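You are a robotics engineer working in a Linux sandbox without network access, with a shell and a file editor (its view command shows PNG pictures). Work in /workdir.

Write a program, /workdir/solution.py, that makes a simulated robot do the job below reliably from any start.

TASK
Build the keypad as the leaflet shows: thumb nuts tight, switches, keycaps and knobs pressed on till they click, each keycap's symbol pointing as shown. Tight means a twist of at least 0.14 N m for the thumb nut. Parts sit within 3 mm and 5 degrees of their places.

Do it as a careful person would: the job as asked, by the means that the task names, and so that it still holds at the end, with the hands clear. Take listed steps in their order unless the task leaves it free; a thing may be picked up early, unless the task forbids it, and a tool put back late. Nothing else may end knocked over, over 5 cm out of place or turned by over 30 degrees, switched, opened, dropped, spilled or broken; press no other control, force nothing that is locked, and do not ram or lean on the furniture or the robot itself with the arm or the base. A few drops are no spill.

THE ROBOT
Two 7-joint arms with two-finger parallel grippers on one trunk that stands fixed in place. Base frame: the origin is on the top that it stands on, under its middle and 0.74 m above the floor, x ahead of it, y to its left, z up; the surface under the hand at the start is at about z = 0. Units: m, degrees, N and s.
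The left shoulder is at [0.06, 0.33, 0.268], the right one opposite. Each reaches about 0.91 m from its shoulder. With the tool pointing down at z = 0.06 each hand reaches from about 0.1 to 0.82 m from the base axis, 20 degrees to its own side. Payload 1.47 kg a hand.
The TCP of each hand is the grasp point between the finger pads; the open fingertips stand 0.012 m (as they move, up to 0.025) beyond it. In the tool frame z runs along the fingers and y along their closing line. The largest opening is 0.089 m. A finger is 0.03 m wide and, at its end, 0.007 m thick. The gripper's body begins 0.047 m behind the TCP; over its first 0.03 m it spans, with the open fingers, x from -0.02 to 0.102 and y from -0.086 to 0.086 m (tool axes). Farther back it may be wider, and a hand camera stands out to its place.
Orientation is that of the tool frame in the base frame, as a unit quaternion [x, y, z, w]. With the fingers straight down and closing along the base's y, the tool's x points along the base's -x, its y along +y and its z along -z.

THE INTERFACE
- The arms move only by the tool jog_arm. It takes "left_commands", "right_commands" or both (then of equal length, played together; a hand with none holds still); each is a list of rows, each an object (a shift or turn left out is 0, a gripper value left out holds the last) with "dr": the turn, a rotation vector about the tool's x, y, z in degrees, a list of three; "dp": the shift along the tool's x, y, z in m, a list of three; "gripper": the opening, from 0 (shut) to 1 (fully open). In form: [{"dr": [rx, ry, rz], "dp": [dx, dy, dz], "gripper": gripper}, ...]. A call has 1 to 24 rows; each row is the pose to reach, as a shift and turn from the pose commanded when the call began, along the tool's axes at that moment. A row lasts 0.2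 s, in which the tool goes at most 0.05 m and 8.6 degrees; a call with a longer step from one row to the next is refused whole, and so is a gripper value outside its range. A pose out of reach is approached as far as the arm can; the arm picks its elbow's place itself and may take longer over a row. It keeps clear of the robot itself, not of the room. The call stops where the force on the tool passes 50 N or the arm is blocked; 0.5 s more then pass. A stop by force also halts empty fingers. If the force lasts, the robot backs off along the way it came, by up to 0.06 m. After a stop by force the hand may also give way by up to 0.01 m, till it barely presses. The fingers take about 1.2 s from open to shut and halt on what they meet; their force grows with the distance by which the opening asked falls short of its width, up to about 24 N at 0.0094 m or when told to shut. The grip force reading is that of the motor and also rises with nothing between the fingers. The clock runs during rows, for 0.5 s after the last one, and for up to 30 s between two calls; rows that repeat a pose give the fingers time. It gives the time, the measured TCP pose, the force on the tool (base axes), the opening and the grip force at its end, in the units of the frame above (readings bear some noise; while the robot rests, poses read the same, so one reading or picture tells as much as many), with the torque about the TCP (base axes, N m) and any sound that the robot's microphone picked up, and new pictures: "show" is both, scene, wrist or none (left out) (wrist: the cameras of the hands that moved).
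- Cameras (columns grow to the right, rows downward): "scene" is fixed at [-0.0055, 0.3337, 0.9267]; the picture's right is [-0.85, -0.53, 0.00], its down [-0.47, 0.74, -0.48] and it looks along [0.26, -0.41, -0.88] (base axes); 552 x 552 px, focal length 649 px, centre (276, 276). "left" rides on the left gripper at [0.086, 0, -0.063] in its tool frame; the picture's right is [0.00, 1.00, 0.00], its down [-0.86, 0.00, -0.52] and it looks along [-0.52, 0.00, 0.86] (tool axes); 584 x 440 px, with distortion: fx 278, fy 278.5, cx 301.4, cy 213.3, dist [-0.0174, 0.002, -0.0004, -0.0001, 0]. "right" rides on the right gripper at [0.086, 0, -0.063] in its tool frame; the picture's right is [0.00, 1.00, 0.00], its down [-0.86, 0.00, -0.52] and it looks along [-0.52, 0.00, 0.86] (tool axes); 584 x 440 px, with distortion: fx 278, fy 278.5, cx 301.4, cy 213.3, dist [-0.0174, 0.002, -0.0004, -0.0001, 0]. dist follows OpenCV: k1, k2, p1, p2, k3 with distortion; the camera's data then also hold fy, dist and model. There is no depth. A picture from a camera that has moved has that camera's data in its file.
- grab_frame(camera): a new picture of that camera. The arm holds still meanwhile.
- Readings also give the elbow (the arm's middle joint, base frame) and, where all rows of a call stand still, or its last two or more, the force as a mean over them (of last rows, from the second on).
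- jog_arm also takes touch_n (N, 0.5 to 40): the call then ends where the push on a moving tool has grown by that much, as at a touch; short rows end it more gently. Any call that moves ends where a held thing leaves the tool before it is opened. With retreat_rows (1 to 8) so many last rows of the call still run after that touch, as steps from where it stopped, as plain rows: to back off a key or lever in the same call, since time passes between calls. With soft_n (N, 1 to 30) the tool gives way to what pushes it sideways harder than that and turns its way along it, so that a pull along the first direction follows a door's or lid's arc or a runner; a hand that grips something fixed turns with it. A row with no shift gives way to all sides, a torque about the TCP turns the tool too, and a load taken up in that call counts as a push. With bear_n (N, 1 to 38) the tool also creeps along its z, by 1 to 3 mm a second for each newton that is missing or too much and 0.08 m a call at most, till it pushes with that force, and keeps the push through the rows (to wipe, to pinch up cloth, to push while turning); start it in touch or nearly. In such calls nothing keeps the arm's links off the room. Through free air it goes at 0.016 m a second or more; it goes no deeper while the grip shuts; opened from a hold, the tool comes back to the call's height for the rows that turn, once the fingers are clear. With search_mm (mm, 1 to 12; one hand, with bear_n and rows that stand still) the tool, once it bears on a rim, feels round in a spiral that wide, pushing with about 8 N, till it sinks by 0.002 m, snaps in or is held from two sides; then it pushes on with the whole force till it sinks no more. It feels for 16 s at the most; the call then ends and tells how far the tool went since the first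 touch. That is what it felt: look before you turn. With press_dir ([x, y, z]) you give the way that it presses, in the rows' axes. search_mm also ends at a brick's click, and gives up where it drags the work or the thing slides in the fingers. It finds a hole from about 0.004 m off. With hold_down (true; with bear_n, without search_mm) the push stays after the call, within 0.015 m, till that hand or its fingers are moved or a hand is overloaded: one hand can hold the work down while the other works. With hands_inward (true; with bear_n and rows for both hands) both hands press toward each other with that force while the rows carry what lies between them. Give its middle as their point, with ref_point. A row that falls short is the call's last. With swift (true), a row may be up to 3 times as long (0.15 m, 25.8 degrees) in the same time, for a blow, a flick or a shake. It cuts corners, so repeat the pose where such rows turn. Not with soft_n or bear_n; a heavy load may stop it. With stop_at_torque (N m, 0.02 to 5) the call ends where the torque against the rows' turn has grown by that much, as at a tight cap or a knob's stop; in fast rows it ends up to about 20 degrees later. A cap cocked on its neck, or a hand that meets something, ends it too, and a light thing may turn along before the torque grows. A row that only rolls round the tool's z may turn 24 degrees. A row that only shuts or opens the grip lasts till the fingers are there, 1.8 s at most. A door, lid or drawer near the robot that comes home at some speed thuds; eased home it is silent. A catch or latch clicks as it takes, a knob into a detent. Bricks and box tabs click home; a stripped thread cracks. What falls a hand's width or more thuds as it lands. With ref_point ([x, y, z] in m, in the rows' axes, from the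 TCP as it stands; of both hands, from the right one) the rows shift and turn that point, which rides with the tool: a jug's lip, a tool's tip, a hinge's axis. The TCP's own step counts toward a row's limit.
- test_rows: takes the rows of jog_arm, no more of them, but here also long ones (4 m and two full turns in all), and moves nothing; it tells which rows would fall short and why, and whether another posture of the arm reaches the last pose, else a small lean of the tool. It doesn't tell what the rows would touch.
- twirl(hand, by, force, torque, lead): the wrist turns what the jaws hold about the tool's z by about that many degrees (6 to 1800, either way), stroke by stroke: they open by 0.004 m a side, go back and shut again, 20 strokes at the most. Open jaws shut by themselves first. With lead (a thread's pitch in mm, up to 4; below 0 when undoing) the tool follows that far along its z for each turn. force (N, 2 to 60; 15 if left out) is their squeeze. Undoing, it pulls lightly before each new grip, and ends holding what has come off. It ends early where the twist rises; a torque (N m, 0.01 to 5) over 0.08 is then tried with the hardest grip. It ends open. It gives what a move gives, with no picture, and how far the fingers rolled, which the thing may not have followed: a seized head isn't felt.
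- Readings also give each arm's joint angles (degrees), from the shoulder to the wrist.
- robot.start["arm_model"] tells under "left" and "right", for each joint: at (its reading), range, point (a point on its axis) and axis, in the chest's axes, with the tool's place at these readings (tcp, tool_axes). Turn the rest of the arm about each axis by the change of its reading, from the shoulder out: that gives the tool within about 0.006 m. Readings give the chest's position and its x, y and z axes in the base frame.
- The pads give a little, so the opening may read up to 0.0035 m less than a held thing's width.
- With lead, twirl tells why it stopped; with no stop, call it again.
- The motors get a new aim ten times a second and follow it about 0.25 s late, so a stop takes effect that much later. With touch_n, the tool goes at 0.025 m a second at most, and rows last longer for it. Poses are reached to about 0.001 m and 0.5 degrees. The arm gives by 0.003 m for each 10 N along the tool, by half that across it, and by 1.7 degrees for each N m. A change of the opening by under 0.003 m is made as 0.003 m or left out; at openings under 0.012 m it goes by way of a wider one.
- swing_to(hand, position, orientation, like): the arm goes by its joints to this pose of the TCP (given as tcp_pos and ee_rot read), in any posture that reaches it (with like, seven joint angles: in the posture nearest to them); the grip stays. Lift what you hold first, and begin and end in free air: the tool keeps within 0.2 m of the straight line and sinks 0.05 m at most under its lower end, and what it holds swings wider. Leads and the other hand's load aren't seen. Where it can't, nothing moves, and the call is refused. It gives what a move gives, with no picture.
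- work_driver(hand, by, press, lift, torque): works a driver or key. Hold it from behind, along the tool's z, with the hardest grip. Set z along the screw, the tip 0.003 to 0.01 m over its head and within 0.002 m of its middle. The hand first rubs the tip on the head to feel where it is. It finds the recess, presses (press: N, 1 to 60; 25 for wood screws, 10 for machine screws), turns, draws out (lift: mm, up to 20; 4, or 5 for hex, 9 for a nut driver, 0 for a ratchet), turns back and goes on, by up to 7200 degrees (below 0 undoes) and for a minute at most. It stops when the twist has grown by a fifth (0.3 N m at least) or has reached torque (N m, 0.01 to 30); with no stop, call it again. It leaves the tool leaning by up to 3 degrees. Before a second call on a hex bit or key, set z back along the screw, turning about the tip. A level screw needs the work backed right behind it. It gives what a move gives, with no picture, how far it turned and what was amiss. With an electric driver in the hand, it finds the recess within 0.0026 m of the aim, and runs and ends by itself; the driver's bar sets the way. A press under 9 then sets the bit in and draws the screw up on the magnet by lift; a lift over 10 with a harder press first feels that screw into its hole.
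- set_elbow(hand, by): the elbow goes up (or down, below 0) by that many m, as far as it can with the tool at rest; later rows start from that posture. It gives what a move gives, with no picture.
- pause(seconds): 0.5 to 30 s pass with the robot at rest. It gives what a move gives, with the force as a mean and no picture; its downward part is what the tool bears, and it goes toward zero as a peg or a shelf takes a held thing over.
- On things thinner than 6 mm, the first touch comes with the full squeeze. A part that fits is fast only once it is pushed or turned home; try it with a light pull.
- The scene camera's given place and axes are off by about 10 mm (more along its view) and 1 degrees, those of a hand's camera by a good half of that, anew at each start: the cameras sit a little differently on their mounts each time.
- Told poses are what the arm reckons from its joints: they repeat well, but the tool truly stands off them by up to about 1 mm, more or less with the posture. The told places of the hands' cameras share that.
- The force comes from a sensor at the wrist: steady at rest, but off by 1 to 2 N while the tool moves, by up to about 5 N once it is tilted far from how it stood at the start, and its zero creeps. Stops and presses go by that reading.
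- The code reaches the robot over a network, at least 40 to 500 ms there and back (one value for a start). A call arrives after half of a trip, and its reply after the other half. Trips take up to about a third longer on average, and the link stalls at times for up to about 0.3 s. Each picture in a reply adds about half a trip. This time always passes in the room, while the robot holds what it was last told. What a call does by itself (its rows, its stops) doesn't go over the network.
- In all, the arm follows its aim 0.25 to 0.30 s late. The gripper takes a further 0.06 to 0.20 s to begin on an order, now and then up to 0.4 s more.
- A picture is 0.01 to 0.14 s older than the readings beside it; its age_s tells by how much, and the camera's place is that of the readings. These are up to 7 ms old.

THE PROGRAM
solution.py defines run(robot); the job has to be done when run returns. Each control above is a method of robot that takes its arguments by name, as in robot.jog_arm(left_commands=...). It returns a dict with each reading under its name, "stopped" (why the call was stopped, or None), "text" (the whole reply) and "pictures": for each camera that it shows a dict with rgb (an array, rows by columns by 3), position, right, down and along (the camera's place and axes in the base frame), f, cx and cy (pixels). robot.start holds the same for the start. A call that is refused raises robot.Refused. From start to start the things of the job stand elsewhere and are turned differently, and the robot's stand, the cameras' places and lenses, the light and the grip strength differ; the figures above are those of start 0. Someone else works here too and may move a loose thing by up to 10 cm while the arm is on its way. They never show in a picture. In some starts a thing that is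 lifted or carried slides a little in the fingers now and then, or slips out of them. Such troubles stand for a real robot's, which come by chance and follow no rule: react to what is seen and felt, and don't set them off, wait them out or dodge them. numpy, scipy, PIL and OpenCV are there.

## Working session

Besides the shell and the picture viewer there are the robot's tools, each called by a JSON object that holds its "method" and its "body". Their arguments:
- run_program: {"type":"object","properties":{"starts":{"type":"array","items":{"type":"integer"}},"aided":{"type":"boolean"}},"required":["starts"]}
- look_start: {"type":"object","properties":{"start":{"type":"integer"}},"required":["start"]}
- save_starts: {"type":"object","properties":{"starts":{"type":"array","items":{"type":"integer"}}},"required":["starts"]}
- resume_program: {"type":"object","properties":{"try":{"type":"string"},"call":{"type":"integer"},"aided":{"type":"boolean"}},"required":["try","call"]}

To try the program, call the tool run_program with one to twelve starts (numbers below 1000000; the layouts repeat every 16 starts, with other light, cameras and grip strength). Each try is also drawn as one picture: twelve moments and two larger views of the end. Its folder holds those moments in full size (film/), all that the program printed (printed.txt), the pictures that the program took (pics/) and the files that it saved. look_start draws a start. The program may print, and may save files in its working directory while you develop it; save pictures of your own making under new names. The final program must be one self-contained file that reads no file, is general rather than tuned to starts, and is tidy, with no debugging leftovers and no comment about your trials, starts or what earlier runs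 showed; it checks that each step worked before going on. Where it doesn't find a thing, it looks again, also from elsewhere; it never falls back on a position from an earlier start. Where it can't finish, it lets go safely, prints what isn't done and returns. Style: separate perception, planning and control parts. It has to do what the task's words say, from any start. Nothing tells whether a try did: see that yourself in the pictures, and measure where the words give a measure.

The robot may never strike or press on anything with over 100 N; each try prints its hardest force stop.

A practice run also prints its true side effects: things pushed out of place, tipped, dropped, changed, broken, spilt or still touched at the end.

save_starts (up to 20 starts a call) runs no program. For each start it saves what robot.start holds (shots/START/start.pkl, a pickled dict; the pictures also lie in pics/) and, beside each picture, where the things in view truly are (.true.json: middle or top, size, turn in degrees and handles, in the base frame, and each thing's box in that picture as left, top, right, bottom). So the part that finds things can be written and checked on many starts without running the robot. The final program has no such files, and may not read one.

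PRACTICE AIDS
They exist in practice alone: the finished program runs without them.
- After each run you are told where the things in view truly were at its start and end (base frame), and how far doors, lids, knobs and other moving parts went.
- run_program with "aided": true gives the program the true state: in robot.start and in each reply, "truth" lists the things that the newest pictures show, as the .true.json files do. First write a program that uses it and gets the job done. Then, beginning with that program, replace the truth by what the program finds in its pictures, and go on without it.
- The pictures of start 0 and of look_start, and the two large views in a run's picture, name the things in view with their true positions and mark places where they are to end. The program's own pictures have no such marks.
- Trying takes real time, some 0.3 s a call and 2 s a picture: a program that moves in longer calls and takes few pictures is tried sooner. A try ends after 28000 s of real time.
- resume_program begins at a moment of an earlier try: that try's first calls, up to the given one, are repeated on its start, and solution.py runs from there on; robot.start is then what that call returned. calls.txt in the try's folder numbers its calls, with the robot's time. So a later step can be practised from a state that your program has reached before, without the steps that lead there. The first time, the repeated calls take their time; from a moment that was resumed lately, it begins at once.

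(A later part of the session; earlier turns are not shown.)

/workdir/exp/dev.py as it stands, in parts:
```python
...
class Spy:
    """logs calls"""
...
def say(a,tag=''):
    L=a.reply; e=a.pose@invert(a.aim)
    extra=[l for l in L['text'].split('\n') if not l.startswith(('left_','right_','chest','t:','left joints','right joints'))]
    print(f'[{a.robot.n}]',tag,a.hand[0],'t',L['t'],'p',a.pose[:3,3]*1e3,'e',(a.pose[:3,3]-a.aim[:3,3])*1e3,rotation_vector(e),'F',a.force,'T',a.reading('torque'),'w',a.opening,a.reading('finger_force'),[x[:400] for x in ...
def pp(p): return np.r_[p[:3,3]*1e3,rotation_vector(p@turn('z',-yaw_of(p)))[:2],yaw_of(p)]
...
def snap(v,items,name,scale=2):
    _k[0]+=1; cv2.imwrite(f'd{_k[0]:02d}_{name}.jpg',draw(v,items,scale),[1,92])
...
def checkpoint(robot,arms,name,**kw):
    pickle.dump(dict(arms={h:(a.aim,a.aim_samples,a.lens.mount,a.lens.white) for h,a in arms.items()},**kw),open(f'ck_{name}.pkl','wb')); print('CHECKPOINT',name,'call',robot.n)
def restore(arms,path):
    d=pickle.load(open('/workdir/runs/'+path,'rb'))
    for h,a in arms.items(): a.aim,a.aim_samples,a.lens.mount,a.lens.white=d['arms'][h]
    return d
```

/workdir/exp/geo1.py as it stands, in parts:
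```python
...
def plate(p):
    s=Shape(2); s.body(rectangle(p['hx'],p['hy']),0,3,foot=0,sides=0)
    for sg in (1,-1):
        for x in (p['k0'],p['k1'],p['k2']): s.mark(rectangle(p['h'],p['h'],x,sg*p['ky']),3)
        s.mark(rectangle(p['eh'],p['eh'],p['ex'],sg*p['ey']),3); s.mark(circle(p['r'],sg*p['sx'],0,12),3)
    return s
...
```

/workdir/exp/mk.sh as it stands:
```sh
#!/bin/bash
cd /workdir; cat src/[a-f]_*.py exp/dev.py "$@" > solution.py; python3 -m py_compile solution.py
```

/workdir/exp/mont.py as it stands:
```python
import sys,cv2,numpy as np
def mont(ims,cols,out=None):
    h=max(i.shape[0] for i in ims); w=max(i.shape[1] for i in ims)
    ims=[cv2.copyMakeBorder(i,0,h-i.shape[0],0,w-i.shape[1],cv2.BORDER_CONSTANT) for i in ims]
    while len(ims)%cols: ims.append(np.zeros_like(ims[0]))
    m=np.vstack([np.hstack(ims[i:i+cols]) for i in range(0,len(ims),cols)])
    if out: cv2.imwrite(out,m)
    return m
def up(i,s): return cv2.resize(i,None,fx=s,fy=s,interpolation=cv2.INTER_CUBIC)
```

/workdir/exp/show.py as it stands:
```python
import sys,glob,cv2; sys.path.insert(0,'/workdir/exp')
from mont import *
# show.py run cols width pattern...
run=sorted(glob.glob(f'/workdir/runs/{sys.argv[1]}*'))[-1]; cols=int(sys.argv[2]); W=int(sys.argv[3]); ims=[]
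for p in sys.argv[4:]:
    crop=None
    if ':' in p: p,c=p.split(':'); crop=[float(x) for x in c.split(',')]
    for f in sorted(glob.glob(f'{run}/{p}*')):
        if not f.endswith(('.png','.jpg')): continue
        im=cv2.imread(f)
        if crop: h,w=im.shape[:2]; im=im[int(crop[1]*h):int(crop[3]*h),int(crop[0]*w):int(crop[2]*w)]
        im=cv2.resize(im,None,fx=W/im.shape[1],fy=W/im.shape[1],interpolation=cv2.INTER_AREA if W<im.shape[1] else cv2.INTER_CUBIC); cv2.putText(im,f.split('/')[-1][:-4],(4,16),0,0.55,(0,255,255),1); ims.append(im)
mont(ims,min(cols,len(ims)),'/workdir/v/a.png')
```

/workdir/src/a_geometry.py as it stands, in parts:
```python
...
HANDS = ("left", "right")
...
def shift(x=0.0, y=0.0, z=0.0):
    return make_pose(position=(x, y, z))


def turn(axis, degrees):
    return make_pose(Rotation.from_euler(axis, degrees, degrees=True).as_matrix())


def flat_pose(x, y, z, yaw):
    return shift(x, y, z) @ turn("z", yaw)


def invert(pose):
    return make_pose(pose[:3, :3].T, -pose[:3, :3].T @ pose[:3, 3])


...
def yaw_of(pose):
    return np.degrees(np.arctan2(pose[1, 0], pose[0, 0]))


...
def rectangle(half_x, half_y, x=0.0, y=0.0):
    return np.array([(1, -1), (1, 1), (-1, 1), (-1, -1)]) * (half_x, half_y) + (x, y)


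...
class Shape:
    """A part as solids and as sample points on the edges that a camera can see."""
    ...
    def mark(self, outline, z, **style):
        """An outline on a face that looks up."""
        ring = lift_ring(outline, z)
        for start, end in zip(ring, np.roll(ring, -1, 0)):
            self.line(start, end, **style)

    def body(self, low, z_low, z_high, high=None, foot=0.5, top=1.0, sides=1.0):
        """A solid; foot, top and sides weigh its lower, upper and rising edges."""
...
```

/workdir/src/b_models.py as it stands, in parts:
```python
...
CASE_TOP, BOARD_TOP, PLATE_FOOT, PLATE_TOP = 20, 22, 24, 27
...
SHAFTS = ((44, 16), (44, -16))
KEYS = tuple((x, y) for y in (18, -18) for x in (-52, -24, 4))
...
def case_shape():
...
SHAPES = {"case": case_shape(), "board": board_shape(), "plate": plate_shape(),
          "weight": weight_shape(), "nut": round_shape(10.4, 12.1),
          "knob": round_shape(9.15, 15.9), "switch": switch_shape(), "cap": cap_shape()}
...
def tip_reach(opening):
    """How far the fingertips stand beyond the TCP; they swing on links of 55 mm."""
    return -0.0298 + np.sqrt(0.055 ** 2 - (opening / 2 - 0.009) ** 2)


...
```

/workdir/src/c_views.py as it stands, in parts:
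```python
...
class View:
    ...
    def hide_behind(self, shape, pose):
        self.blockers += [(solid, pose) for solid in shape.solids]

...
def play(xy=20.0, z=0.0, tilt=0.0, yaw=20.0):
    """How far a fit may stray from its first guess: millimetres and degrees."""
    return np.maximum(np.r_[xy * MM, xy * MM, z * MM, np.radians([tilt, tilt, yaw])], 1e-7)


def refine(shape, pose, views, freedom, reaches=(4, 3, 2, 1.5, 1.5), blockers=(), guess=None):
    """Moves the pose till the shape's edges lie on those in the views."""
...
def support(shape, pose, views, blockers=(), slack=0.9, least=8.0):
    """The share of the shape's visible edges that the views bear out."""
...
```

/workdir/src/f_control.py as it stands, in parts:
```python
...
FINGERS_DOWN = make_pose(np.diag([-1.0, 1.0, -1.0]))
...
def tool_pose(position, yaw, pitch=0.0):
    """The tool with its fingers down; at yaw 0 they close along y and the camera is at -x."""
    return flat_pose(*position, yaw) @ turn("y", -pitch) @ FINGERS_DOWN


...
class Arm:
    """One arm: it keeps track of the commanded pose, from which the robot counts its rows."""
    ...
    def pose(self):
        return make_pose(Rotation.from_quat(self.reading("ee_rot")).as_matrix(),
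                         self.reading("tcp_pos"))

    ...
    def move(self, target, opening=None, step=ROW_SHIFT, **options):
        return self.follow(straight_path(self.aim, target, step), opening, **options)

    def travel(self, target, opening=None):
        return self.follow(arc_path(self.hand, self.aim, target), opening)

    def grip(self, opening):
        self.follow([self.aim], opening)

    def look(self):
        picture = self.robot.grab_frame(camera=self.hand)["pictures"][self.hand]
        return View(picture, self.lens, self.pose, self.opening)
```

View /workdir/v/a.png

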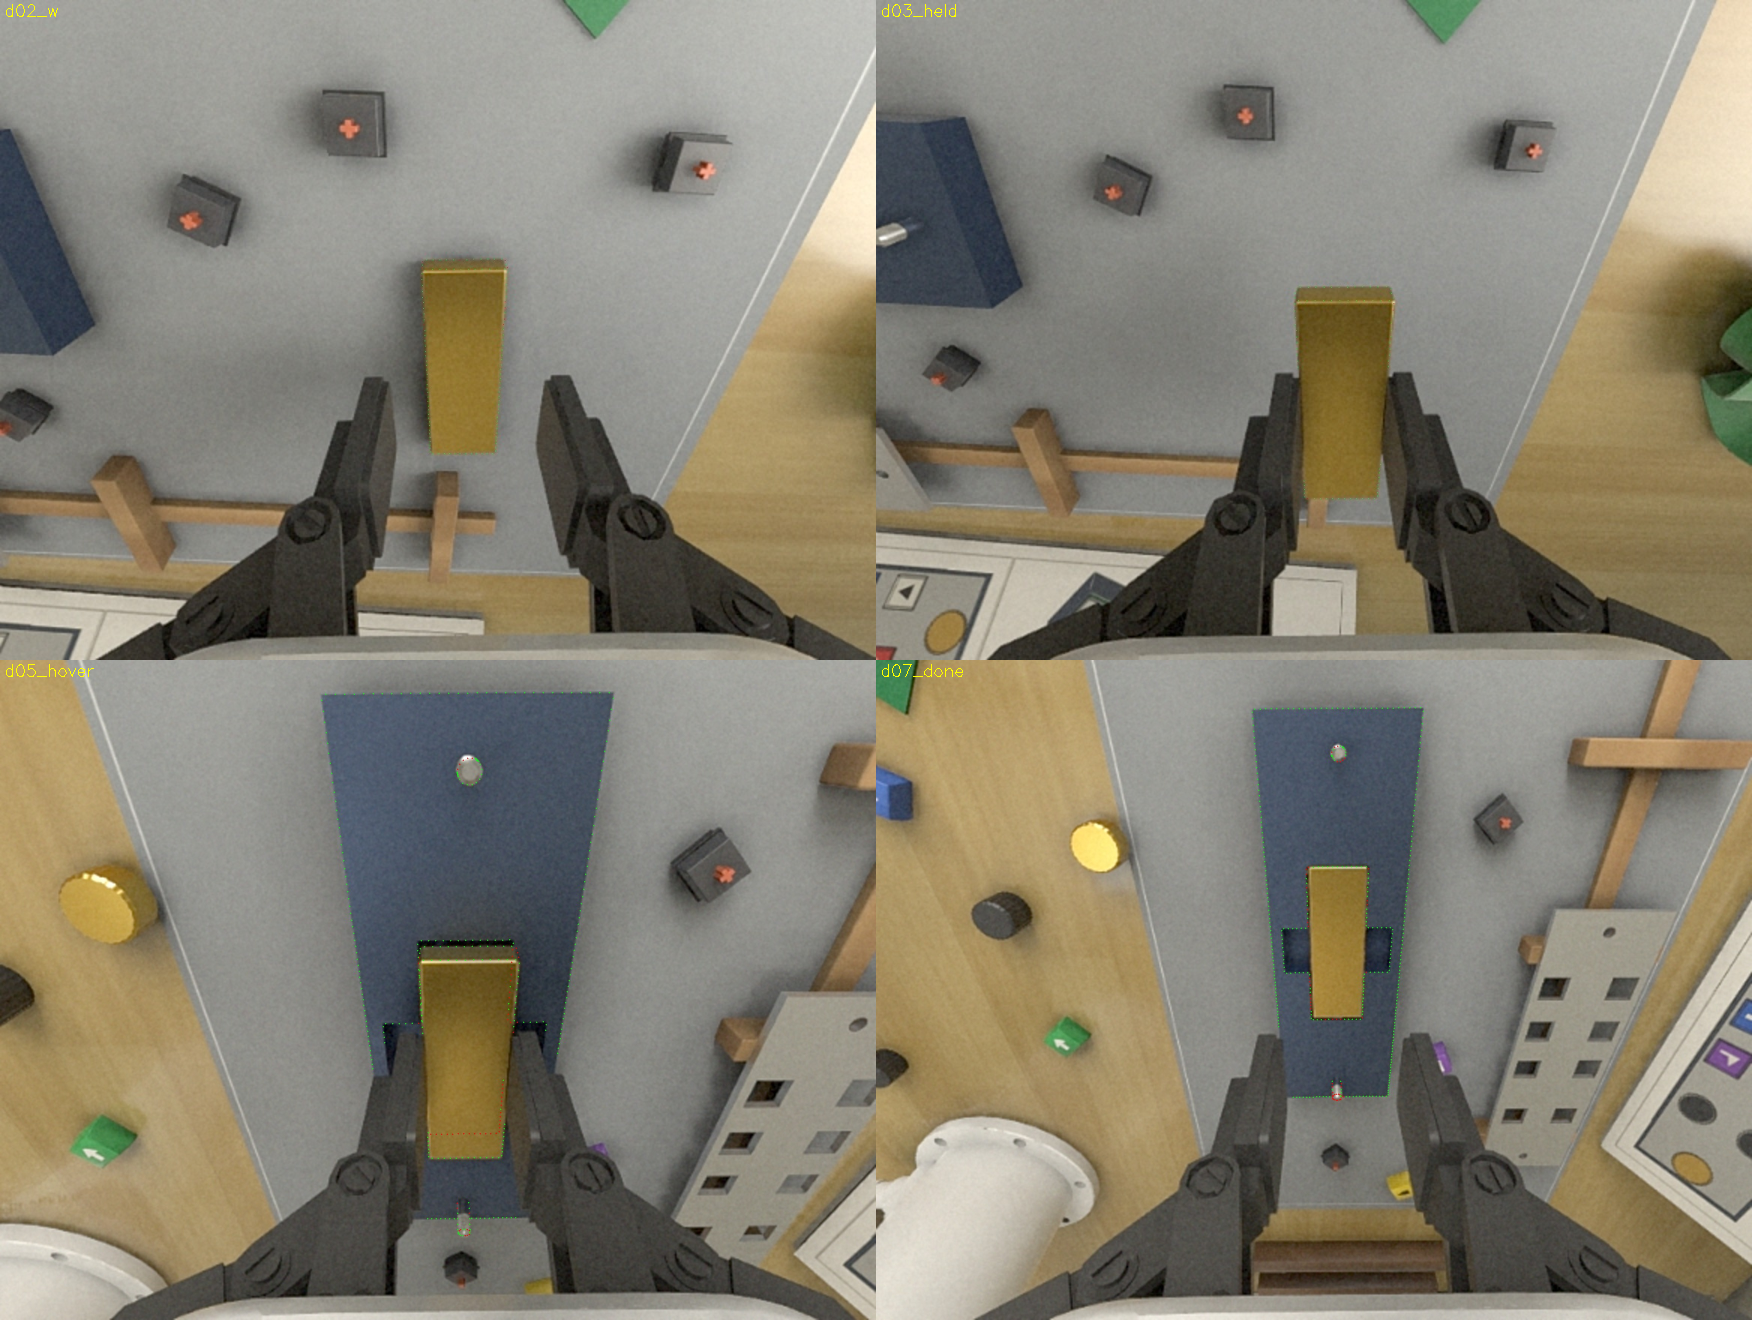

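```bash
cd /workdir && cat >> exp/dev.py <<'E'
def fit(kind,pose,v,fr,tag='',shape=None):
    sh=shape or SHAPES[kind]; p=refine(sh,pose,[v],fr); print('   fit',kind,tag,'d',pp(invert(pose)@p),'sup %.2f'%support(sh,p,[v])); return p
E
cat > exp/m3.py <<'E'
def run(robot):
    robot=Spy(robot); arms={h:Arm(robot,h) for h in HANDS}; a=arms['left']
    case=restore(arms,'010_start10/ck_w2.pkl')['case']
    board=flat_pose(0.161,0.061,0,-126); plate=flat_pose(0.435,-0.205,0.014,-90)
    # board by its shafts
    G=shift(0.044,0,0.008+tip_reach(0.038))@FINGERS_DOWN
    a.travel(shift(z=0.09)@board@G); a.grip(0.056); v=a.look(); board=fit('board',board,v,play(5,2,2,5))
    a.move(shift(z=0.03)@board@G); v=a.look(); board=fit('board',board,v,play(5,2,2,5)); snap(v,[(SHAPES['board'],board)],'board')
    a.move(board@G,touch_n=4); say(a,'down'); a.grip(0); say(a,'grip'); v=a.look(); board=fit('board',board,v,play(5,2,2,5)); held=invert(a.pose)@board
    a.move(shift(z=0.06)@a.aim); say(a,'lift'); v=a.look(); held=invert(a.pose)@fit('board',a.pose@held,v,play(5,3,5,5)); snap(v,[(SHAPES['board'],a.pose@held)],'held')
    def put(kind,held,case,zseat,hide):
        a.travel(case@shift(0,0.0,0.09)@invert(held))
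        a.move(case@shift(0,-0.045,0.05)@invert(held)); v=a.look(); held=invert(a.pose)@fit(kind,a.pose@held,v,play(5,3,5,5))
        v.hide_behind(SHAPES[kind],a.pose@held); case=fit('case',case,v,play(5,1,0,3),shape=hide); snap(v,[(hide,case)],'beside',3)
        a.move(case@shift(0,0,0.046)@invert(held)); a.move(case@shift(0,0,0.038)@invert(held)); say(a,'hover'); v=a.look(); h=fit(kind,a.pose@held,v,play(5,3,5,5)); print('rel',pp(invert(case)@h)); snap(v,[(SHAPES[kind],h)],'hover',3)
        a.move(case@shift(0,0,zseat-0.003)@invert(held),step=0.003,touch_n=3); say(a,'touch'); print('part',pp(invert(case)@a.pose@held))
        v=a.look(); h=fit(kind,a.pose@held,v,play(5,3,5,5)); print('rel',pp(invert(case)@h)); snap(v,[(SHAPES[kind],h)],'in',3)
        a.grip(a.opening+0.012); say(a,'open'); a.move(shift(z=0.06)@a.aim); v=a.look()
        h=fit(kind,case@shift(z=zseat),v,play(5,3,5,5)); snap(v,[(SHAPES[kind],h)],'done',3)
        return case
    case=put('board',held,case,0.020,SHAPES['case'])
    checkpoint(robot,arms,'board',case=case)
    G=shift(0,0,-0.0015+tip_reach(0.058))@FINGERS_DOWN
    a.travel(shift(z=0.07)@plate@G); a.grip(0.074); v=a.look(); plate=fit('plate',plate,v,play(5,2,2,5))
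    a.move(shift(z=0.025)@plate@G); v=a.look(); plate=fit('plate',plate,v,play(5,2,2,5)); snap(v,[(SHAPES['plate'],plate)],'plate')
    a.move(plate@G,touch_n=4); say(a,'down'); a.grip(0); say(a,'grip'); v=a.look(); plate=fit('plate',plate,v,play(5,2,2,5)); held=invert(a.pose)@plate
    a.move(shift(z=0.06)@a.aim); say(a,'lift'); v=a.look(); held=invert(a.pose)@fit('plate',a.pose@held,v,play(5,3,5,5)); snap(v,[(SHAPES['plate'],a.pose@held)],'held')
    both=case_shape(); both.edges=both.edges[(np.abs(both.edges[:,0])>0.045)|(np.abs(both.edges[:,1])>0.028)]
    case=put('plate',held,case,0.024,both)
    checkpoint(robot,arms,'plate',case=case)
E
exp/mk.sh exp/m3.py
```

```text
(no output)
```

{"method": "resume_program", "body": {"try": "010_start10", "call": 32, "aided": true}}

```text
start 10: the program ran to its end; ended at 89 s after 42 calls; force stops 0; side effects: none; picture: runs/011_start10/film.png
truly, at the start (base frame, m): keypad case middle [0.304, -0.13, 0.017], turned -89.0 degrees; brass weight middle [0.341, 0.097, 0.005], turned 5.0 degrees; circuit board middle [0.161, 0.061, 0.01], turned -126.0 degrees; switch plate middle [0.435, -0.205, 0.016], turned -90.0 degrees; thumb nut middle [0.219, -0.315, 0.007], turned -77.0 degrees; thumb nut middle [0.197, -0.084, 0.007], turned -128.0 degrees; key switch middle [0.306, -0.304, 0.008], turned -48.0 degrees; key switch middle [0.374, -0.072, 0.008], turned -44.0 degrees; key switch middle [0.264, 0.062, 0.008], turned -88.0 degrees; key switch middle [0.29, 0.018, 0.008], turned -114.0 degrees; key switch middle [0.104, 0.198, 0.008], turned 161.0 degrees; key switch middle [0.267, 0.152, 0.008], turned 1.0 degrees; red keycap middle [0.433, -0.404, 0.006], turned 35.0 degrees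; green keycap middle [0.145, -0.195, 0.006], turned 129.0 degrees; yellow keycap middle [0.358, -0.34, 0.006], turned -61.0 degrees; white keycap middle [0.199, -0.406, 0.006], turned 21.0 degrees
truly, at the end (base frame, m): keypad case middle [0.304, -0.13, 0.017], turned -89.0 degrees; circuit board middle [0.304, -0.13, 0.03], turned -89.0 degrees; switch plate middle [0.304, -0.129, 0.025], turned -89.0 degrees; thumb nut middle [0.219, -0.315, 0.007], turned -77.0 degrees; thumb nut middle [0.197, -0.084, 0.007], turned -128.0 degrees; key switch middle [0.306, -0.304, 0.008], turned -48.0 degrees; key switch middle [0.374, -0.072, 0.008], turned -44.0 degrees; key switch middle [0.264, 0.062, 0.008], turned -88.0 degrees; key switch middle [0.267, 0.152, 0.008], turned 1.0 degrees; red keycap middle [0.433, -0.404, 0.006], turned 35.0 degrees; green keycap middle [0.145, -0.195, 0.006], turned 129.0 degrees; yellow keycap middle [0.358, -0.34, 0.006], turned -61.0 degrees; white keycap middle [0.199, -0.406, 0.006], turned 21.0 degrees; blue keycap middle [0.107, -0.061, 0.006], turned 154.0 degrees; purple keycap middle [0.366, -0.213, 0.006], turned -155.0 degrees; dial knob middle [0.139, -0.117, 0.008], turned 179.0 degrees
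.03, -0.05, -0.01] w 0.0381 27.7 []
   fit board  d [ 0.01 -0.01 -0.04 -0.   -0.03 -0.01] sup 0.93
rel [-0.24 -0.3  37.74 -0.02  0.08  0.23]
[17] touch l t 65.7 p [ 304.5 -175.1   52.2] e [0. 0. 0.] [0. 0. 0.] F [-0.2  0.3  0.4] T [-0.1, -0.06, -0.01] w 0.0381 28.4 ["stopped in row 7 (left hand): the force on the tool changed by as much as was asked; the commanded pose now lies on the row's line, as far along as the tool got"]
part [ 0.14 -0.36 20.16 -0.01 -0.06  0.08]
   fit board  d [-0.03 -0.02  0.22  0.05 -0.18 -0.02] sup 0.93
rel [ 0.1  -0.38 20.37  0.04 -0.23  0.06]
[19] open l t 67.1 p [ 304.5 -175.1   52.2] e [0. 0. 0.] [0. 0. 0.] F [-0.2  0.2  0. ] T [-0.03, -0.03, -0.01] w 0.0496 0.1 []
   fit board  d [ 0.19 -0.37  0.25 -0.06  0.19  0.04] sup 0.92
CHECKPOINT board call 21
   fit plate  d [ 0.18  0.1   0.23  0.02 -0.05  0.02] sup 0.92
   fit plate  d [-0.19 -0.25  0.14 -0.02 -0.02  0.03] sup 0.95
[27] down l t 75.8 p [ 435.4 -204.3   34.3] e [ 0.47  0.57 -0.01] [ 0.05  0.13 -0.04] F [0.  0.2 0.1] T [-0.03, 0.0, -0.01] w 0.0735 0.0 []
[28] grip l t 77.8 p [ 435.2 -204.4   34.5] e [0.24 0.41 0.17] [ 0.05  0.12 -0.03] F [-0.2  0.2  0.3] T [-0.03, -0.02, -0.01] w 0.058 27.4 []
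   fit plate  d [ 0.2   0.32  0.21  0.01  0.01 -0.01] sup 0.91
[30] lift l t 79.0 p [ 435.2 -203.8   94.3] e [ 0.21  0.88 -0.03] [0.04 0.1  0.04] F [ 0.1  0.2 -0.8] T [-0.04, -0.01, -0.01] w 0.058 27.0 []
   fit plate  d [-0.    0.   -0.01  0.   -0.01 -0.  ] sup 0.84
   fit plate  d [ 0.   -0.01  0.   -0.02  0.01 -0.  ] sup 0.91
   fit case  d [-0.63 -0.24  0.29  0.   -0.    0.13] sup 0.86
[36] hover l t 84.0 p [ 304.3 -128.6   58. ] e [ 0.28 -0.06  0.04] [-0.04 -0.28 -0.04] F [-0.3  0.  -0.5] T [0.0, -0.05, -0.01] w 0.058 28.0 []
   fit plate  d [-0.01 -0.    0.01 -0.01 -0.    0.01] sup 0.95
rel [ 0.08  0.42 38.06  0.3  -0.06 -0.04]
[38] touch l t 86.2 p [ 304.2 -128.9   43.7] e [0. 0. 0.] [0. 0. 0.] F [-0.6  0.1  0.5] T [0.01, -0.04, 0.0] w 0.058 27.3 ["stopped in row 6 (left hand): the force on the tool changed by as much as was asked; the commanded pose now lies on the row's line, as far along as the tool got"]
part [ 0.39  0.26 23.74  0.15 -0.05  0.03]
   fit plate  d [-0.01 -0.01 -0.01  0.06 -0.02  0.01] sup 0.93
rel [ 0.38  0.25 23.74  0.21 -0.07  0.05]
[40] open l t 87.7 p [ 304.2 -128.8   43.7] e [0.   0.05 0.  ] [0. 0. 0.] F [-0.4  0.1  0.3] T [-0.01, -0.07, -0.01] w 0.0698 0.0 []
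   fit plate  d [ 0.05 -0.29 -0.27  0.1   0.03  0.  ] sup 0.95
CHECKPOINT plate call 42
```

```bash
cd /workdir && cat >> exp/dev.py <<'E'
def top_shape():
    shape=Shape(2)
    shape.body(rectangle(98,31),0.5,CASE_TOP,foot=0.3,sides=0.5,top=0.5)
    shape.body(rectangle(95.05,29.05),PLATE_FOOT,PLATE_TOP,foot=0,sides=0)
    for x,y in KEYS+SHAFTS: shape.mark(rectangle(7,7,x,y),PLATE_TOP)
    return shape
def pick(a,kind,pose,z_tip,width,yaw,tag=''):
    G=lambda p: tool_pose((*p[:2,3],z_tip+tip_reach(width)),yaw_of(p)+yaw)
    fr=play(5,0,0,0 if kind in('nut','knob') else 5)
    a.travel(shift(z=0.06)@G(pose)); a.grip(width+0.014); v=a.look(); pose=fit(kind,pose,v,fr)
    a.move(shift(z=0.02)@G(pose)); v=a.look(); pose=fit(kind,pose,v,fr)
    a.move(G(pose),touch_n=4); say(a,'down'); a.grip(0); say(a,'grip'); v=a.look(); pose=fit(kind,pose,v,fr); held=invert(a.pose)@pose
    snap(v,[(SHAPES[kind],pose)],kind+'_grip',3)
    a.move(shift(z=0.06)@a.aim); say(a,'lift')
    return held
E
cat > exp/m4.py <<'E'
def run(robot):
    robot=Spy(robot); arms={h:Arm(robot,h) for h in HANDS}; a=arms['left']
    case=restore(arms,'011_start10/ck_plate.pkl')['case']; TOP=top_shape()
    held=pick(a,'nut',flat_pose(0.197,-0.084,0,-90),0.002,0.021,0)
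    goal=lambda z: case@shift(-0.084,0,z)@turn('z',180)@invert(held)
    a.travel(goal(0.07)); a.move(goal(0.041)); v=a.look(); held=invert(a.pose)@fit('nut',a.pose@held,v,play(3,0,0,0))
    v.hide_behind(SHAPES['nut'],a.pose@held); case=fit('top',case,v,play(3,1,0,2),shape=TOP); snap(v,[(TOP,case)],'hover',3)
    a.move(goal(0.026),step=0.002,touch_n=3); say(a,'touch'); print('part',pp(invert(case)@a.pose@held))
    v=a.look(); snap(v,[(SHAPES['nut'],a.pose@held)],'on',3)
    checkpoint(robot,arms,'nut_on',case=case,held=held)
    for i in range(3):
        a.reply=robot.twirl(hand='left',by=720,force=15,torque=0.18,lead=0.8); a.aim=a.pose; say(a,'twirl'); print([t for t in a.reply.get('truth',[]) if 'nut' in t['name'] or 'case' in t['name']], list(a.reply))
        v=a.look(); snap(v,[(TOP,case)],'twirl',3); print([(t['centre'],t['yaw'],t['tilt']) for t in robot.truth if 'nut' in t['name'] or 'case' in t['name']])
E
exp/mk.sh exp/m4.py; cat runs/011_start10/calls.txt | tail -2
```

```text
73 88.7 s jog_arm
74 88.8 s grab_frame
```

{"method": "resume_program", "body": {"try": "011_start10", "call": 74, "aided": true}}

```text
start 10: the program ran to its end; ended at 256 s after 20 calls; force stops 0; side effects: none; picture: runs/012_start10/film.png
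truly, at the start (base frame, m): keypad case middle [0.304, -0.13, 0.017], turned -89.0 degrees; brass weight middle [0.341, 0.097, 0.005], turned 5.0 degrees; circuit board middle [0.161, 0.061, 0.01], turned -126.0 degrees; switch plate middle [0.435, -0.205, 0.016], turned -90.0 degrees; thumb nut middle [0.219, -0.315, 0.007], turned -77.0 degrees; thumb nut middle [0.197, -0.084, 0.007], turned -128.0 degrees; key switch middle [0.306, -0.304, 0.008], turned -48.0 degrees; key switch middle [0.374, -0.072, 0.008], turned -44.0 degrees; key switch middle [0.264, 0.062, 0.008], turned -88.0 degrees; key switch middle [0.29, 0.018, 0.008], turned -114.0 degrees; key switch middle [0.104, 0.198, 0.008], turned 161.0 degrees; key switch middle [0.267, 0.152, 0.008], turned 1.0 degrees; red keycap middle [0.433, -0.404, 0.006], turned 35.0 degrees; green keycap middle [0.145, -0.195, 0.006], turned 129.0 degrees; yellow keycap middle [0.358, -0.34, 0.006], turned -61.0 degrees; white keycap middle [0.199, -0.406, 0.006], turned 21.0 degrees
truly, at the end (base frame, m): keypad case middle [0.305, -0.13, 0.017], turned -90.0 degrees; circuit board middle [0.305, -0.13, 0.03], turned -90.0 degrees; switch plate middle [0.305, -0.129, 0.025], turned -90.0 degrees; thumb nut middle [0.219, -0.315, 0.007], turned -77.0 degrees; thumb nut middle [0.305, -0.046, 0.033], turned 43.0 degrees; key switch middle [0.306, -0.304, 0.008], turned -48.0 degrees; key switch middle [0.374, -0.072, 0.008], turned -44.0 degrees; key switch middle [0.264, 0.062, 0.008], turned -88.0 degrees; key switch middle [0.29, 0.018, 0.008], turned -114.0 degrees; key switch middle [0.267, 0.152, 0.008], turned 1.0 degrees; red keycap middle [0.433, -0.404, 0.006], turned 35.0 degrees; green keycap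 middle [0.145, -0.195, 0.006], turned 129.0 degrees; yellow keycap middle [0.358, -0.34, 0.006], turned -61.0 degrees; white keycap middle [0.199, -0.406, 0.006], turned 21.0 degrees; blue keycap middle [0.107, -0.061, 0.006], turned 154.0 degrees; purple keycap middle [0.366, -0.213, 0.006], turned -155.0 degrees
ger_force', 'right_joint angles', 'right_elbow', 'chest position', 'chest axes', 'fingers rolled', 'strokes', 'truth', 'pictures']
[([0.305, -0.13, 0.017], -90.0, 0), ([0.219, -0.315, 0.007], -77.0, 0), ([0.305, -0.046, 0.037], 51.0, 0)]
[17] twirl l t 205.9 p [304.8 -45.6  58.2] e [0. 0. 0.] [0. 0. 0.] F [-0.3  0.1  0.4] T [-0.01, -0.05, -0.01] w 0.0341 0.1 ['fingers rolled: 720.0', 'strokes: 6']
[{'name': 'keypad case', 'centre': [0.305, -0.13, 0.017], 'size': [0.196, 0.062, 0.035], 'yaw': -90.0, 'tilt': 0, 'foot_top_z': [0.0, 0.035]}, {'name': 'thumb nut', 'centre': [0.219, -0.315, 0.007], 'size': [0.021, 0.022, 0.013], 'yaw': -77.0, 'tilt': 0, 'foot_top_z': [0.0, 0.013]}, {'name': 'thumb nut', 'centre': [0.304, -0.046, 0.035], 'size': [0.021, 0.022, 0.013], 'yaw': 49.0, 'tilt': 0, 'foot_top_z': [0.028, 0.041]}] ['stopped', 'text', 't', 'left_tcp_pos', 'left_ee_rot', 'left_wrist_force', 'left_mean force', 'left_torque', 'left_grip_width', 'left_finger_force', 'left_joint angles', 'left_elbow', 'right_tcp_pos', 'right_ee_rot', 'right_wrist_force', 'right_mean force', 'right_torque', 'right_grip_width', 'right_finger_force', 'right_joint angles', 'right_elbow', 'chest position', 'chest axes', 'fingers rolled', 'strokes', 'truth', 'pictures']
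[([0.305, -0.13, 0.017], -90.0, 0), ([0.219, -0.315, 0.007], -77.0, 0), ([0.304, -0.046, 0.035], 49.0, 0)]
[19] twirl l t 256.2 p [305.  -45.1  56.2] e [0. 0. 0.] [0. 0. 0.] F [-0.3 -0.1  0. ] T [0.02, -0.06, -0.01] w 0.0341 0.0 ['fingers rolled: 720.0', 'strokes: 6']
[{'name': 'keypad case', 'centre': [0.305, -0.13, 0.017], 'size': [0.196, 0.062, 0.035], 'yaw': -90.0, 'tilt': 0, 'foot_top_z': [0.0, 0.035]}, {'name': 'thumb nut', 'centre': [0.219, -0.315, 0.007], 'size': [0.021, 0.022, 0.013], 'yaw': -77.0, 'tilt': 0, 'foot_top_z': [0.0, 0.013]}, {'name': 'thumb nut', 'centre': [0.305, -0.046, 0.033], 'size': [0.021, 0.022, 0.013], 'yaw': 43.0, 'tilt': 0, 'foot_top_z': [0.027, 0.04]}] ['stopped', 'text', 't', 'left_tcp_pos', 'left_ee_rot', 'left_wrist_force', 'left_mean force', 'left_torque', 'left_grip_width', 'left_finger_force', 'left_joint angles', 'left_elbow', 'right_tcp_pos', 'right_ee_rot', 'right_wrist_force', 'right_mean force', 'right_torque', 'right_grip_width', 'right_finger_force', 'right_joint angles', 'right_elbow', 'chest position', 'chest axes', 'fingers rolled', 'strokes', 'truth', 'pictures']
[([0.305, -0.13, 0.017], -90.0, 0), ([0.219, -0.315, 0.007], -77.0, 0), ([0.305, -0.046, 0.033], 43.0, 0)]
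```

```bash
cd /workdir && cat runs/012*/printed.txt | cut -c1-900;  python3 exp/show.py 012 3 584 d0:0.2,0.3,0.8,1
```

```text
   fit nut  d [ 0.18  0.49 -0.   -0.    0.    0.  ] sup 0.69
   fit nut  d [-0.15  0.23 -0.   -0.    0.   -0.  ] sup 0.59
[6] down l t 94.2 p [197.4 -83.6  27.2] e [-0.28  0.37  0.02] [ 0.21  0.07 -0.14] F [-0.3  0.3  0.4] T [-0.04, -0.04, 0.0] w 0.0347 0.1 []
[7] grip l t 95.7 p [197.4 -83.6  27.2] e [-0.24  0.32  0.02] [ 0.11 -0.01 -0.12] F [-0.5  0.5  0.6] T [-0.04, -0.07, 0.0] w 0.022 28.0 []
   fit nut  d [ 0.59  0.09 -0.   -0.    0.   -0.  ] sup 0.53
[9] lift l t 96.9 p [197.8 -83.6  87.1] e [ 0.14  0.28 -0.07] [ 0.17  0.06 -0.11] F [-0.3 -0.1  0. ] T [0.02, -0.05, -0.01] w 0.022 27.6 []
   fit nut  d [ 0.21 -0.18 -0.    0.    0.    0.  ] sup 0.82
   fit top  d [ 0.32  0.36  0.03 -0.    0.    0.  ] sup 0.92
[13] touch l t 105.0 p [303.3 -46.   60.7] e [0. 0. 0.] [0. 0. 0.] F [-0.7  0.4  0.5] T [-0.02, -0.05, -0.01] w 0.022 27.7 ["stopped in row 6 (left hand): the force on the tool changed by as much as was asked; the commanded pose now lies on the row's line, as far along as the tool got"]
part [ -84.9    -0.     33.44   -0.08    0.08 -179.84]
CHECKPOINT nut_on call 14
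[15] twirl l t 155.1 p [304.7 -46.1  59.3] e [0. 0. 0.] [0. 0. 0.] F [-0.3  0.   0.1] T [0.01, -0.05, -0.01] w 0.0341 0.0 ['fingers rolled: 720.0', 'strokes: 6']
[{'name': 'keypad case', 'centre': [0.305, -0.13, 0.017], 'size': [0.196, 0.062, 0.035], 'yaw': -90.0, 'tilt': 0, 'foot_top_z': [0.0, 0.035]}, {'name': 'thumb nut', 'centre': [0.219, -0.315, 0.007], 'size': [0.021, 0.022, 0.013], 'yaw': -77.0, 'tilt': 0, 'foot_top_z': [0.0, 0.013]}, {'name': 'thumb nut', 'centre': [0.305, -0.046, 0.037], 'size': [0.021, 0.022, 0.013], 'yaw': 51.0, 'tilt': 0, 'foot_top_z': [0.03, 0.043]}] ['stopped', 'text', 't', 'left_tcp_pos', 'left_ee_rot', 'left_wrist_force', 'left_mean force', 'left_torque', 'left_grip_width', 'left_finger_force', 'left_joint angles', 'left_elbow', 'right_tcp_pos', 'right_ee_rot', 'right_wrist_force', 'right_mean force', 'right_torque', 'right_grip_width', 'right_finger_force', 'right_joint angles', 'right_elbow', 'chest position', 'chest axes', 'fingers rolled', 'strokes', 'truth', 'pictures']
[([0.305, -0.13, 0.017], -90.0, 0), ([0.219, -0.315, 0.007], -77.0, 0), ([0.305, -0.046, 0.037], 51.0, 0)]
[17] twirl l t 205.9 p [304.8 -45.6  58.2] e [0. 0. 0.] [0. 0. 0.] F [-0.3  0.1  0.4] T [-0.01, -0.05, -0.01] w 0.0341 0.1 ['fingers rolled: 720.0', 'strokes: 6']
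[{'name': 'keypad case', 'centre': [0.305, -0.13, 0.017], 'size': [0.196, 0.062, 0.035], 'yaw': -90.0, 'tilt': 0, 'foot_top_z': [0.0, 0.035]}, {'name': 'thumb nut', 'centre': [0.219, -0.315, 0.007], 'size': [0.021, 0.022, 0.013], 'yaw': -77.0, 'tilt': 0, 'foot_top_z': [0.0, 0.013]}, {'name': 'thumb nut', 'centre': [0.304, -0.046, 0.035], 'size': [0.021, 0.022, 0.013], 'yaw': 49.0, 'tilt': 0, 'foot_top_z': [0.028, 0.041]}] ['stopped', 'text', 't', 'left_tcp_pos', 'left_ee_rot', 'left_wrist_force', 'left_mean force', 'left_torque', 'left_grip_width', 'left_finger_force', 'left_joint angles', 'left_elbow', 'right_tcp_pos', 'right_ee_rot', 'right_wrist_force', 'right_mean force', 'right_torque', 'right_grip_width', 'right_finger_force', 'right_joint angles', 'right_elbow', 'chest position', 'chest axes', 'fingers rolled', 'strokes', 'truth', 'pictures']
[([0.305, -0.13, 0.017], -90.0, 0), ([0.219, -0.315, 0.007], -77.0, 0), ([0.304, -0.046, 0.035], 49.0, 0)]
[19] twirl l t 256.2 p [305.  -45.1  56.2] e [0. 0. 0.] [0. 0. 0.] F [-0.3 -0.1  0. ] T [0.02, -0.06, -0.01] w 0.0341 0.0 ['fingers rolled: 720.0', 'strokes: 6']
[{'name': 'keypad case', 'centre': [0.305, -0.13, 0.017], 'size': [0.196, 0.062, 0.035], 'yaw': -90.0, 'tilt': 0, 'foot_top_z': [0.0, 0.035]}, {'name': 'thumb nut', 'centre': [0.219, -0.315, 0.007], 'size': [0.021, 0.022, 0.013], 'yaw': -77.0, 'tilt': 0, 'foot_top_z': [0.0, 0.013]}, {'name': 'thumb nut', 'centre': [0.305, -0.046, 0.033], 'size': [0.021, 0.022, 0.013], 'yaw': 43.0, 'tilt': 0, 'foot_top_z': [0.027, 0.04]}] ['stopped', 'text', 't', 'left_tcp_pos', 'left_ee_rot', 'left_wrist_force', 'left_mean force', 'left_torque', 'left_grip_width', 'left_finger_force', 'left_joint angles', 'left_elbow', 'right_tcp_pos', 'right_ee_rot', 'right_wrist_force', 'right_mean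 force', 'right_torque', 'right_grip_width', 'right_finger_force', 'right_joint angles', 'right_elbow', 'chest position', 'chest axes', 'fingers rolled', 'strokes', 'truth', 'pictures']
[([0.305, -0.13, 0.017], -90.0, 0), ([0.219, -0.315, 0.007], -77.0, 0), ([0.305, -0.046, 0.033], 43.0, 0)]
```

View /workdir/v/a.png

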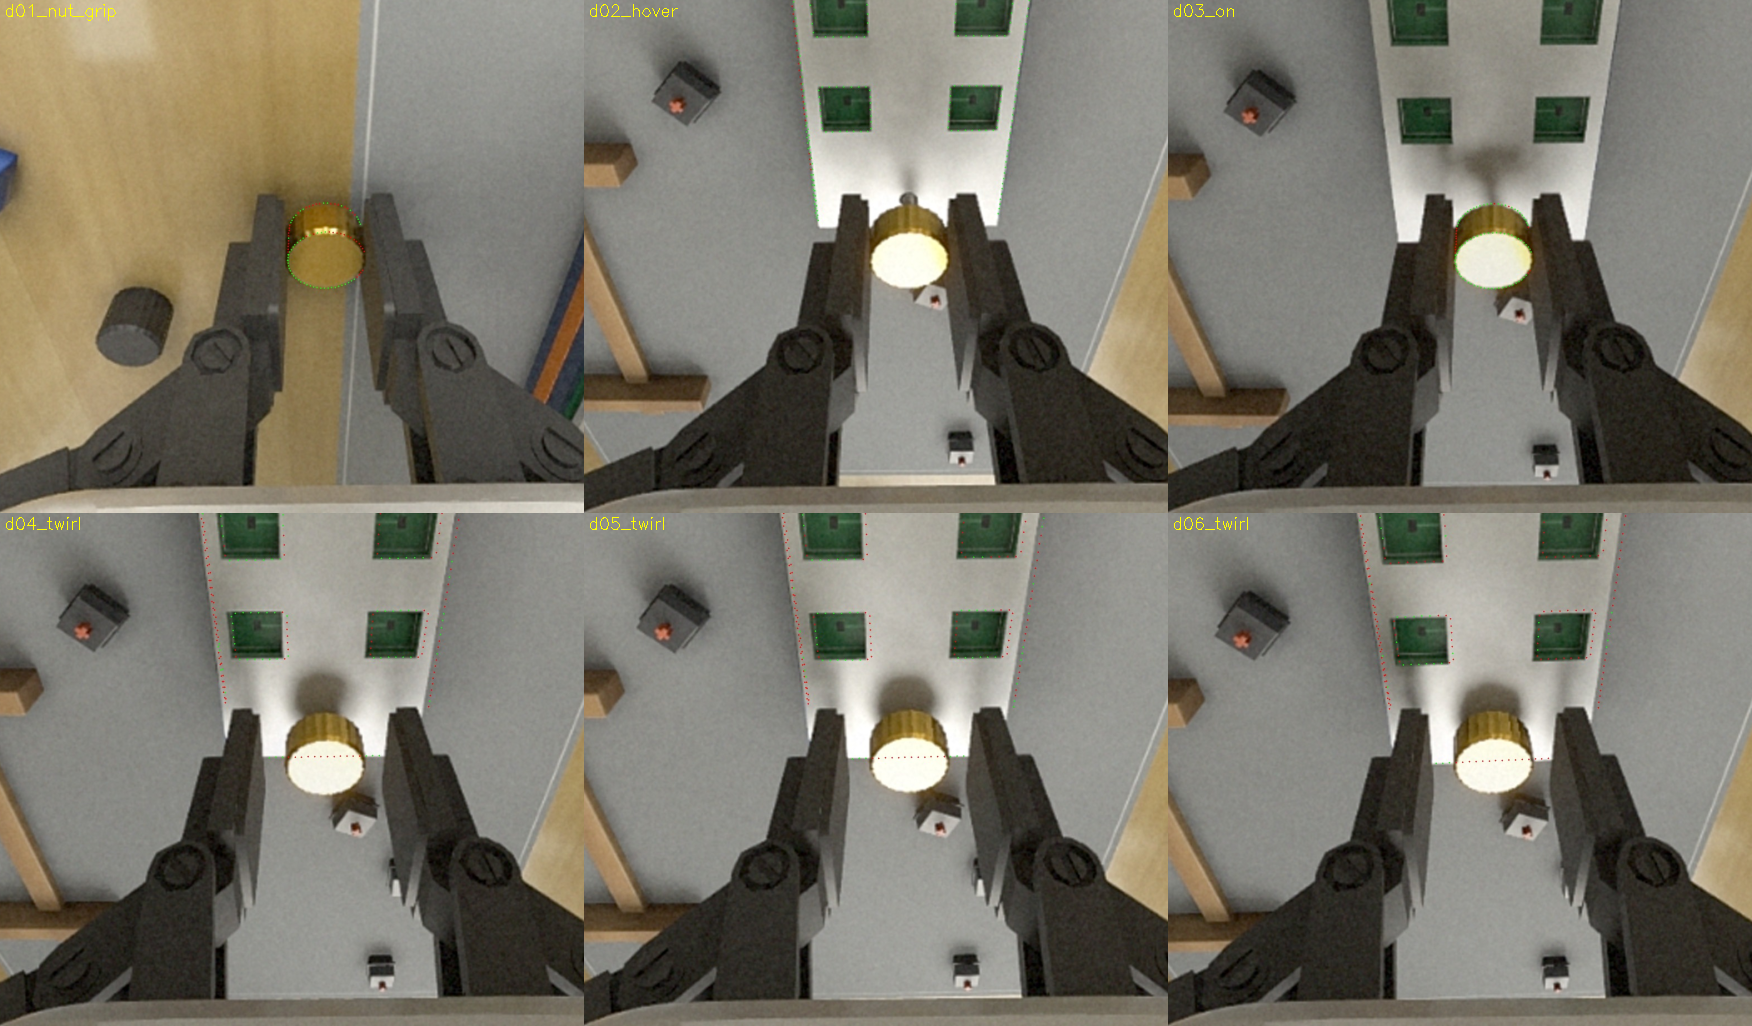

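```bash
cd /workdir && cat > exp/m5.py <<'E'
def run(robot):
    robot=Spy(robot); arms={h:Arm(robot,h) for h in HANDS}; a=arms['left']
    case=restore(arms,'012_start10/ck_nut_on.pkl')['case']; TOP=top_shape(); a.aim=a.pose
    for i in range(3):
        a.reply=robot.twirl(hand='left',by=720,force=15,torque=0.18,lead=0.8); a.aim=a.pose; say(a,'twirl'); print(a.reply['stopped'])
        v=a.look(); case=fit('top',case,v,play(3,0,0,3),shape=TOP); snap(v,[(TOP,case)],'twirl',3); print([(t['centre'],t['yaw'],t['tilt']) for t in robot.truth if 'nut' in t['name'] or 'case' in t['name']])
E
exp/mk.sh exp/m5.py; tail -1 runs/012_start10/calls.txt
```

```text
94 256.3 s grab_frame
```

{"method": "resume_program", "body": {"try": "012_start10", "call": 94, "aided": true}}

```text
start 10: the program ran to its end; ended at 317 s after 6 calls; force stops 0; side effects: none; picture: runs/013_start10/film.png
truly, at the start (base frame, m): keypad case middle [0.304, -0.13, 0.017], turned -89.0 degrees; brass weight middle [0.341, 0.097, 0.005], turned 5.0 degrees; circuit board middle [0.161, 0.061, 0.01], turned -126.0 degrees; switch plate middle [0.435, -0.205, 0.016], turned -90.0 degrees; thumb nut middle [0.219, -0.315, 0.007], turned -77.0 degrees; thumb nut middle [0.197, -0.084, 0.007], turned -128.0 degrees; key switch middle [0.306, -0.304, 0.008], turned -48.0 degrees; key switch middle [0.374, -0.072, 0.008], turned -44.0 degrees; key switch middle [0.264, 0.062, 0.008], turned -88.0 degrees; key switch middle [0.29, 0.018, 0.008], turned -114.0 degrees; key switch middle [0.104, 0.198, 0.008], turned 161.0 degrees; key switch middle [0.267, 0.152, 0.008], turned 1.0 degrees; red keycap middle [0.433, -0.404, 0.006], turned 35.0 degrees; green keycap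 middle [0.145, -0.195, 0.006], turned 129.0 degrees; yellow keycap middle [0.358, -0.34, 0.006], turned -61.0 degrees; white keycap middle [0.199, -0.406, 0.006], turned 21.0 degrees
truly, at the end (base frame, m): keypad case middle [0.305, -0.129, 0.017], turned -90.0 degrees; circuit board middle [0.305, -0.129, 0.03], turned -90.0 degrees; switch plate middle [0.305, -0.129, 0.031], turned -90.0 degrees; thumb nut middle [0.219, -0.315, 0.007], turned -77.0 degrees; thumb nut middle [0.304, -0.045, 0.033], turned 44.0 degrees; key switch middle [0.306, -0.304, 0.008], turned -48.0 degrees; key switch middle [0.374, -0.072, 0.008], turned -44.0 degrees; key switch middle [0.264, 0.062, 0.008], turned -88.0 degrees; key switch middle [0.29, 0.018, 0.008], turned -114.0 degrees; key switch middle [0.267, 0.152, 0.008], turned 1.0 degrees; red keycap middle [0.433, -0.404, 0.006], turned 35.0 degrees; green keycap middle [0.145, -0.195, 0.006], turned 129.0 degrees; yellow keycap middle [0.358, -0.34, 0.006], turned -61.0 degrees; white keycap middle [0.199, -0.406, 0.006], turned 21.0 degrees; blue keycap middle [0.107, -0.061, 0.006], turned 154.0 degrees; purple keycap middle [0.366, -0.213, 0.006], turned -155.0 degrees
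[1] twirl l t 292.4 p [305.2 -45.6  55.7] e [0. 0. 0.] [0. 0. 0.] F [-0.5  0.3  0.1] T [-0.03, -0.09, -0.02] w 0.0332 0.1 ['fingers rolled: 317.0', 'strokes: 5', 'stopped: the twist at the wrist rose to the torque asked for']
the twist at the wrist rose to the torque asked for
   fit top  d [-0.47 -0.32  0.   -0.    0.   -0.62] sup 0.42
[([0.305, -0.13, 0.017], -90.0, 0), ([0.219, -0.315, 0.007], -77.0, 0), ([0.304, -0.045, 0.033], 62.0, 0)]
[3] twirl l t 304.9 p [304.9 -45.6  55.6] e [0. 0. 0.] [0. 0. 0.] F [-0.6 -0.3  0.4] T [0.05, -0.11, -0.02] w 0.0335 0.0 ['fingers rolled: 1.0', 'strokes: 2', 'stopped: the twist at the wrist rose to the torque asked for']
the twist at the wrist rose to the torque asked for
   fit top  d [ 0.    0.02  0.   -0.   -0.   -0.09] sup 0.42
[([0.305, -0.129, 0.017], -90.0, 0), ([0.219, -0.315, 0.007], -77.0, 0), ([0.304, -0.045, 0.033], 48.0, 0)]
[5] twirl l t 317.1 p [304.8 -45.5  55.4] e [0. 0. 0.] [0. 0. 0.] F [-0.5  0.   0.4] T [0.01, -0.09, -0.03] w 0.0325 0.1 ['fingers rolled: 1.0', 'strokes: 2', 'stopped: the twist at the wrist rose to the torque asked for']
the twist at the wrist rose to the torque asked for
   fit top  d [-0.01 -0.08  0.   -0.   -0.   -0.14] sup 0.42
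[([0.305, -0.129, 0.017], -90.0, 0), ([0.219, -0.315, 0.007], -77.0, 0), ([0.304, -0.045, 0.033], 44.0, 0)]
```

```bash
cd /workdir && python3 exp/show.py 013 2 876 d01 d03; ls runs/013*/ runs/013*/film
```

```text
runs/013_start10/:
calls.txt
d01_twirl.jpg
d02_twirl.jpg
d03_twirl.jpg
film
film.png
pics
printed.txt
solution.py

runs/013_start10/film:
00_89s.png
01_94s.png
02_94s.png
03_102s.png
04_155s.png
05_206s.png
06_206s.png
07_256s.png
08_292s.png
09_317s.png
10_317s.png
11_317s.png
```

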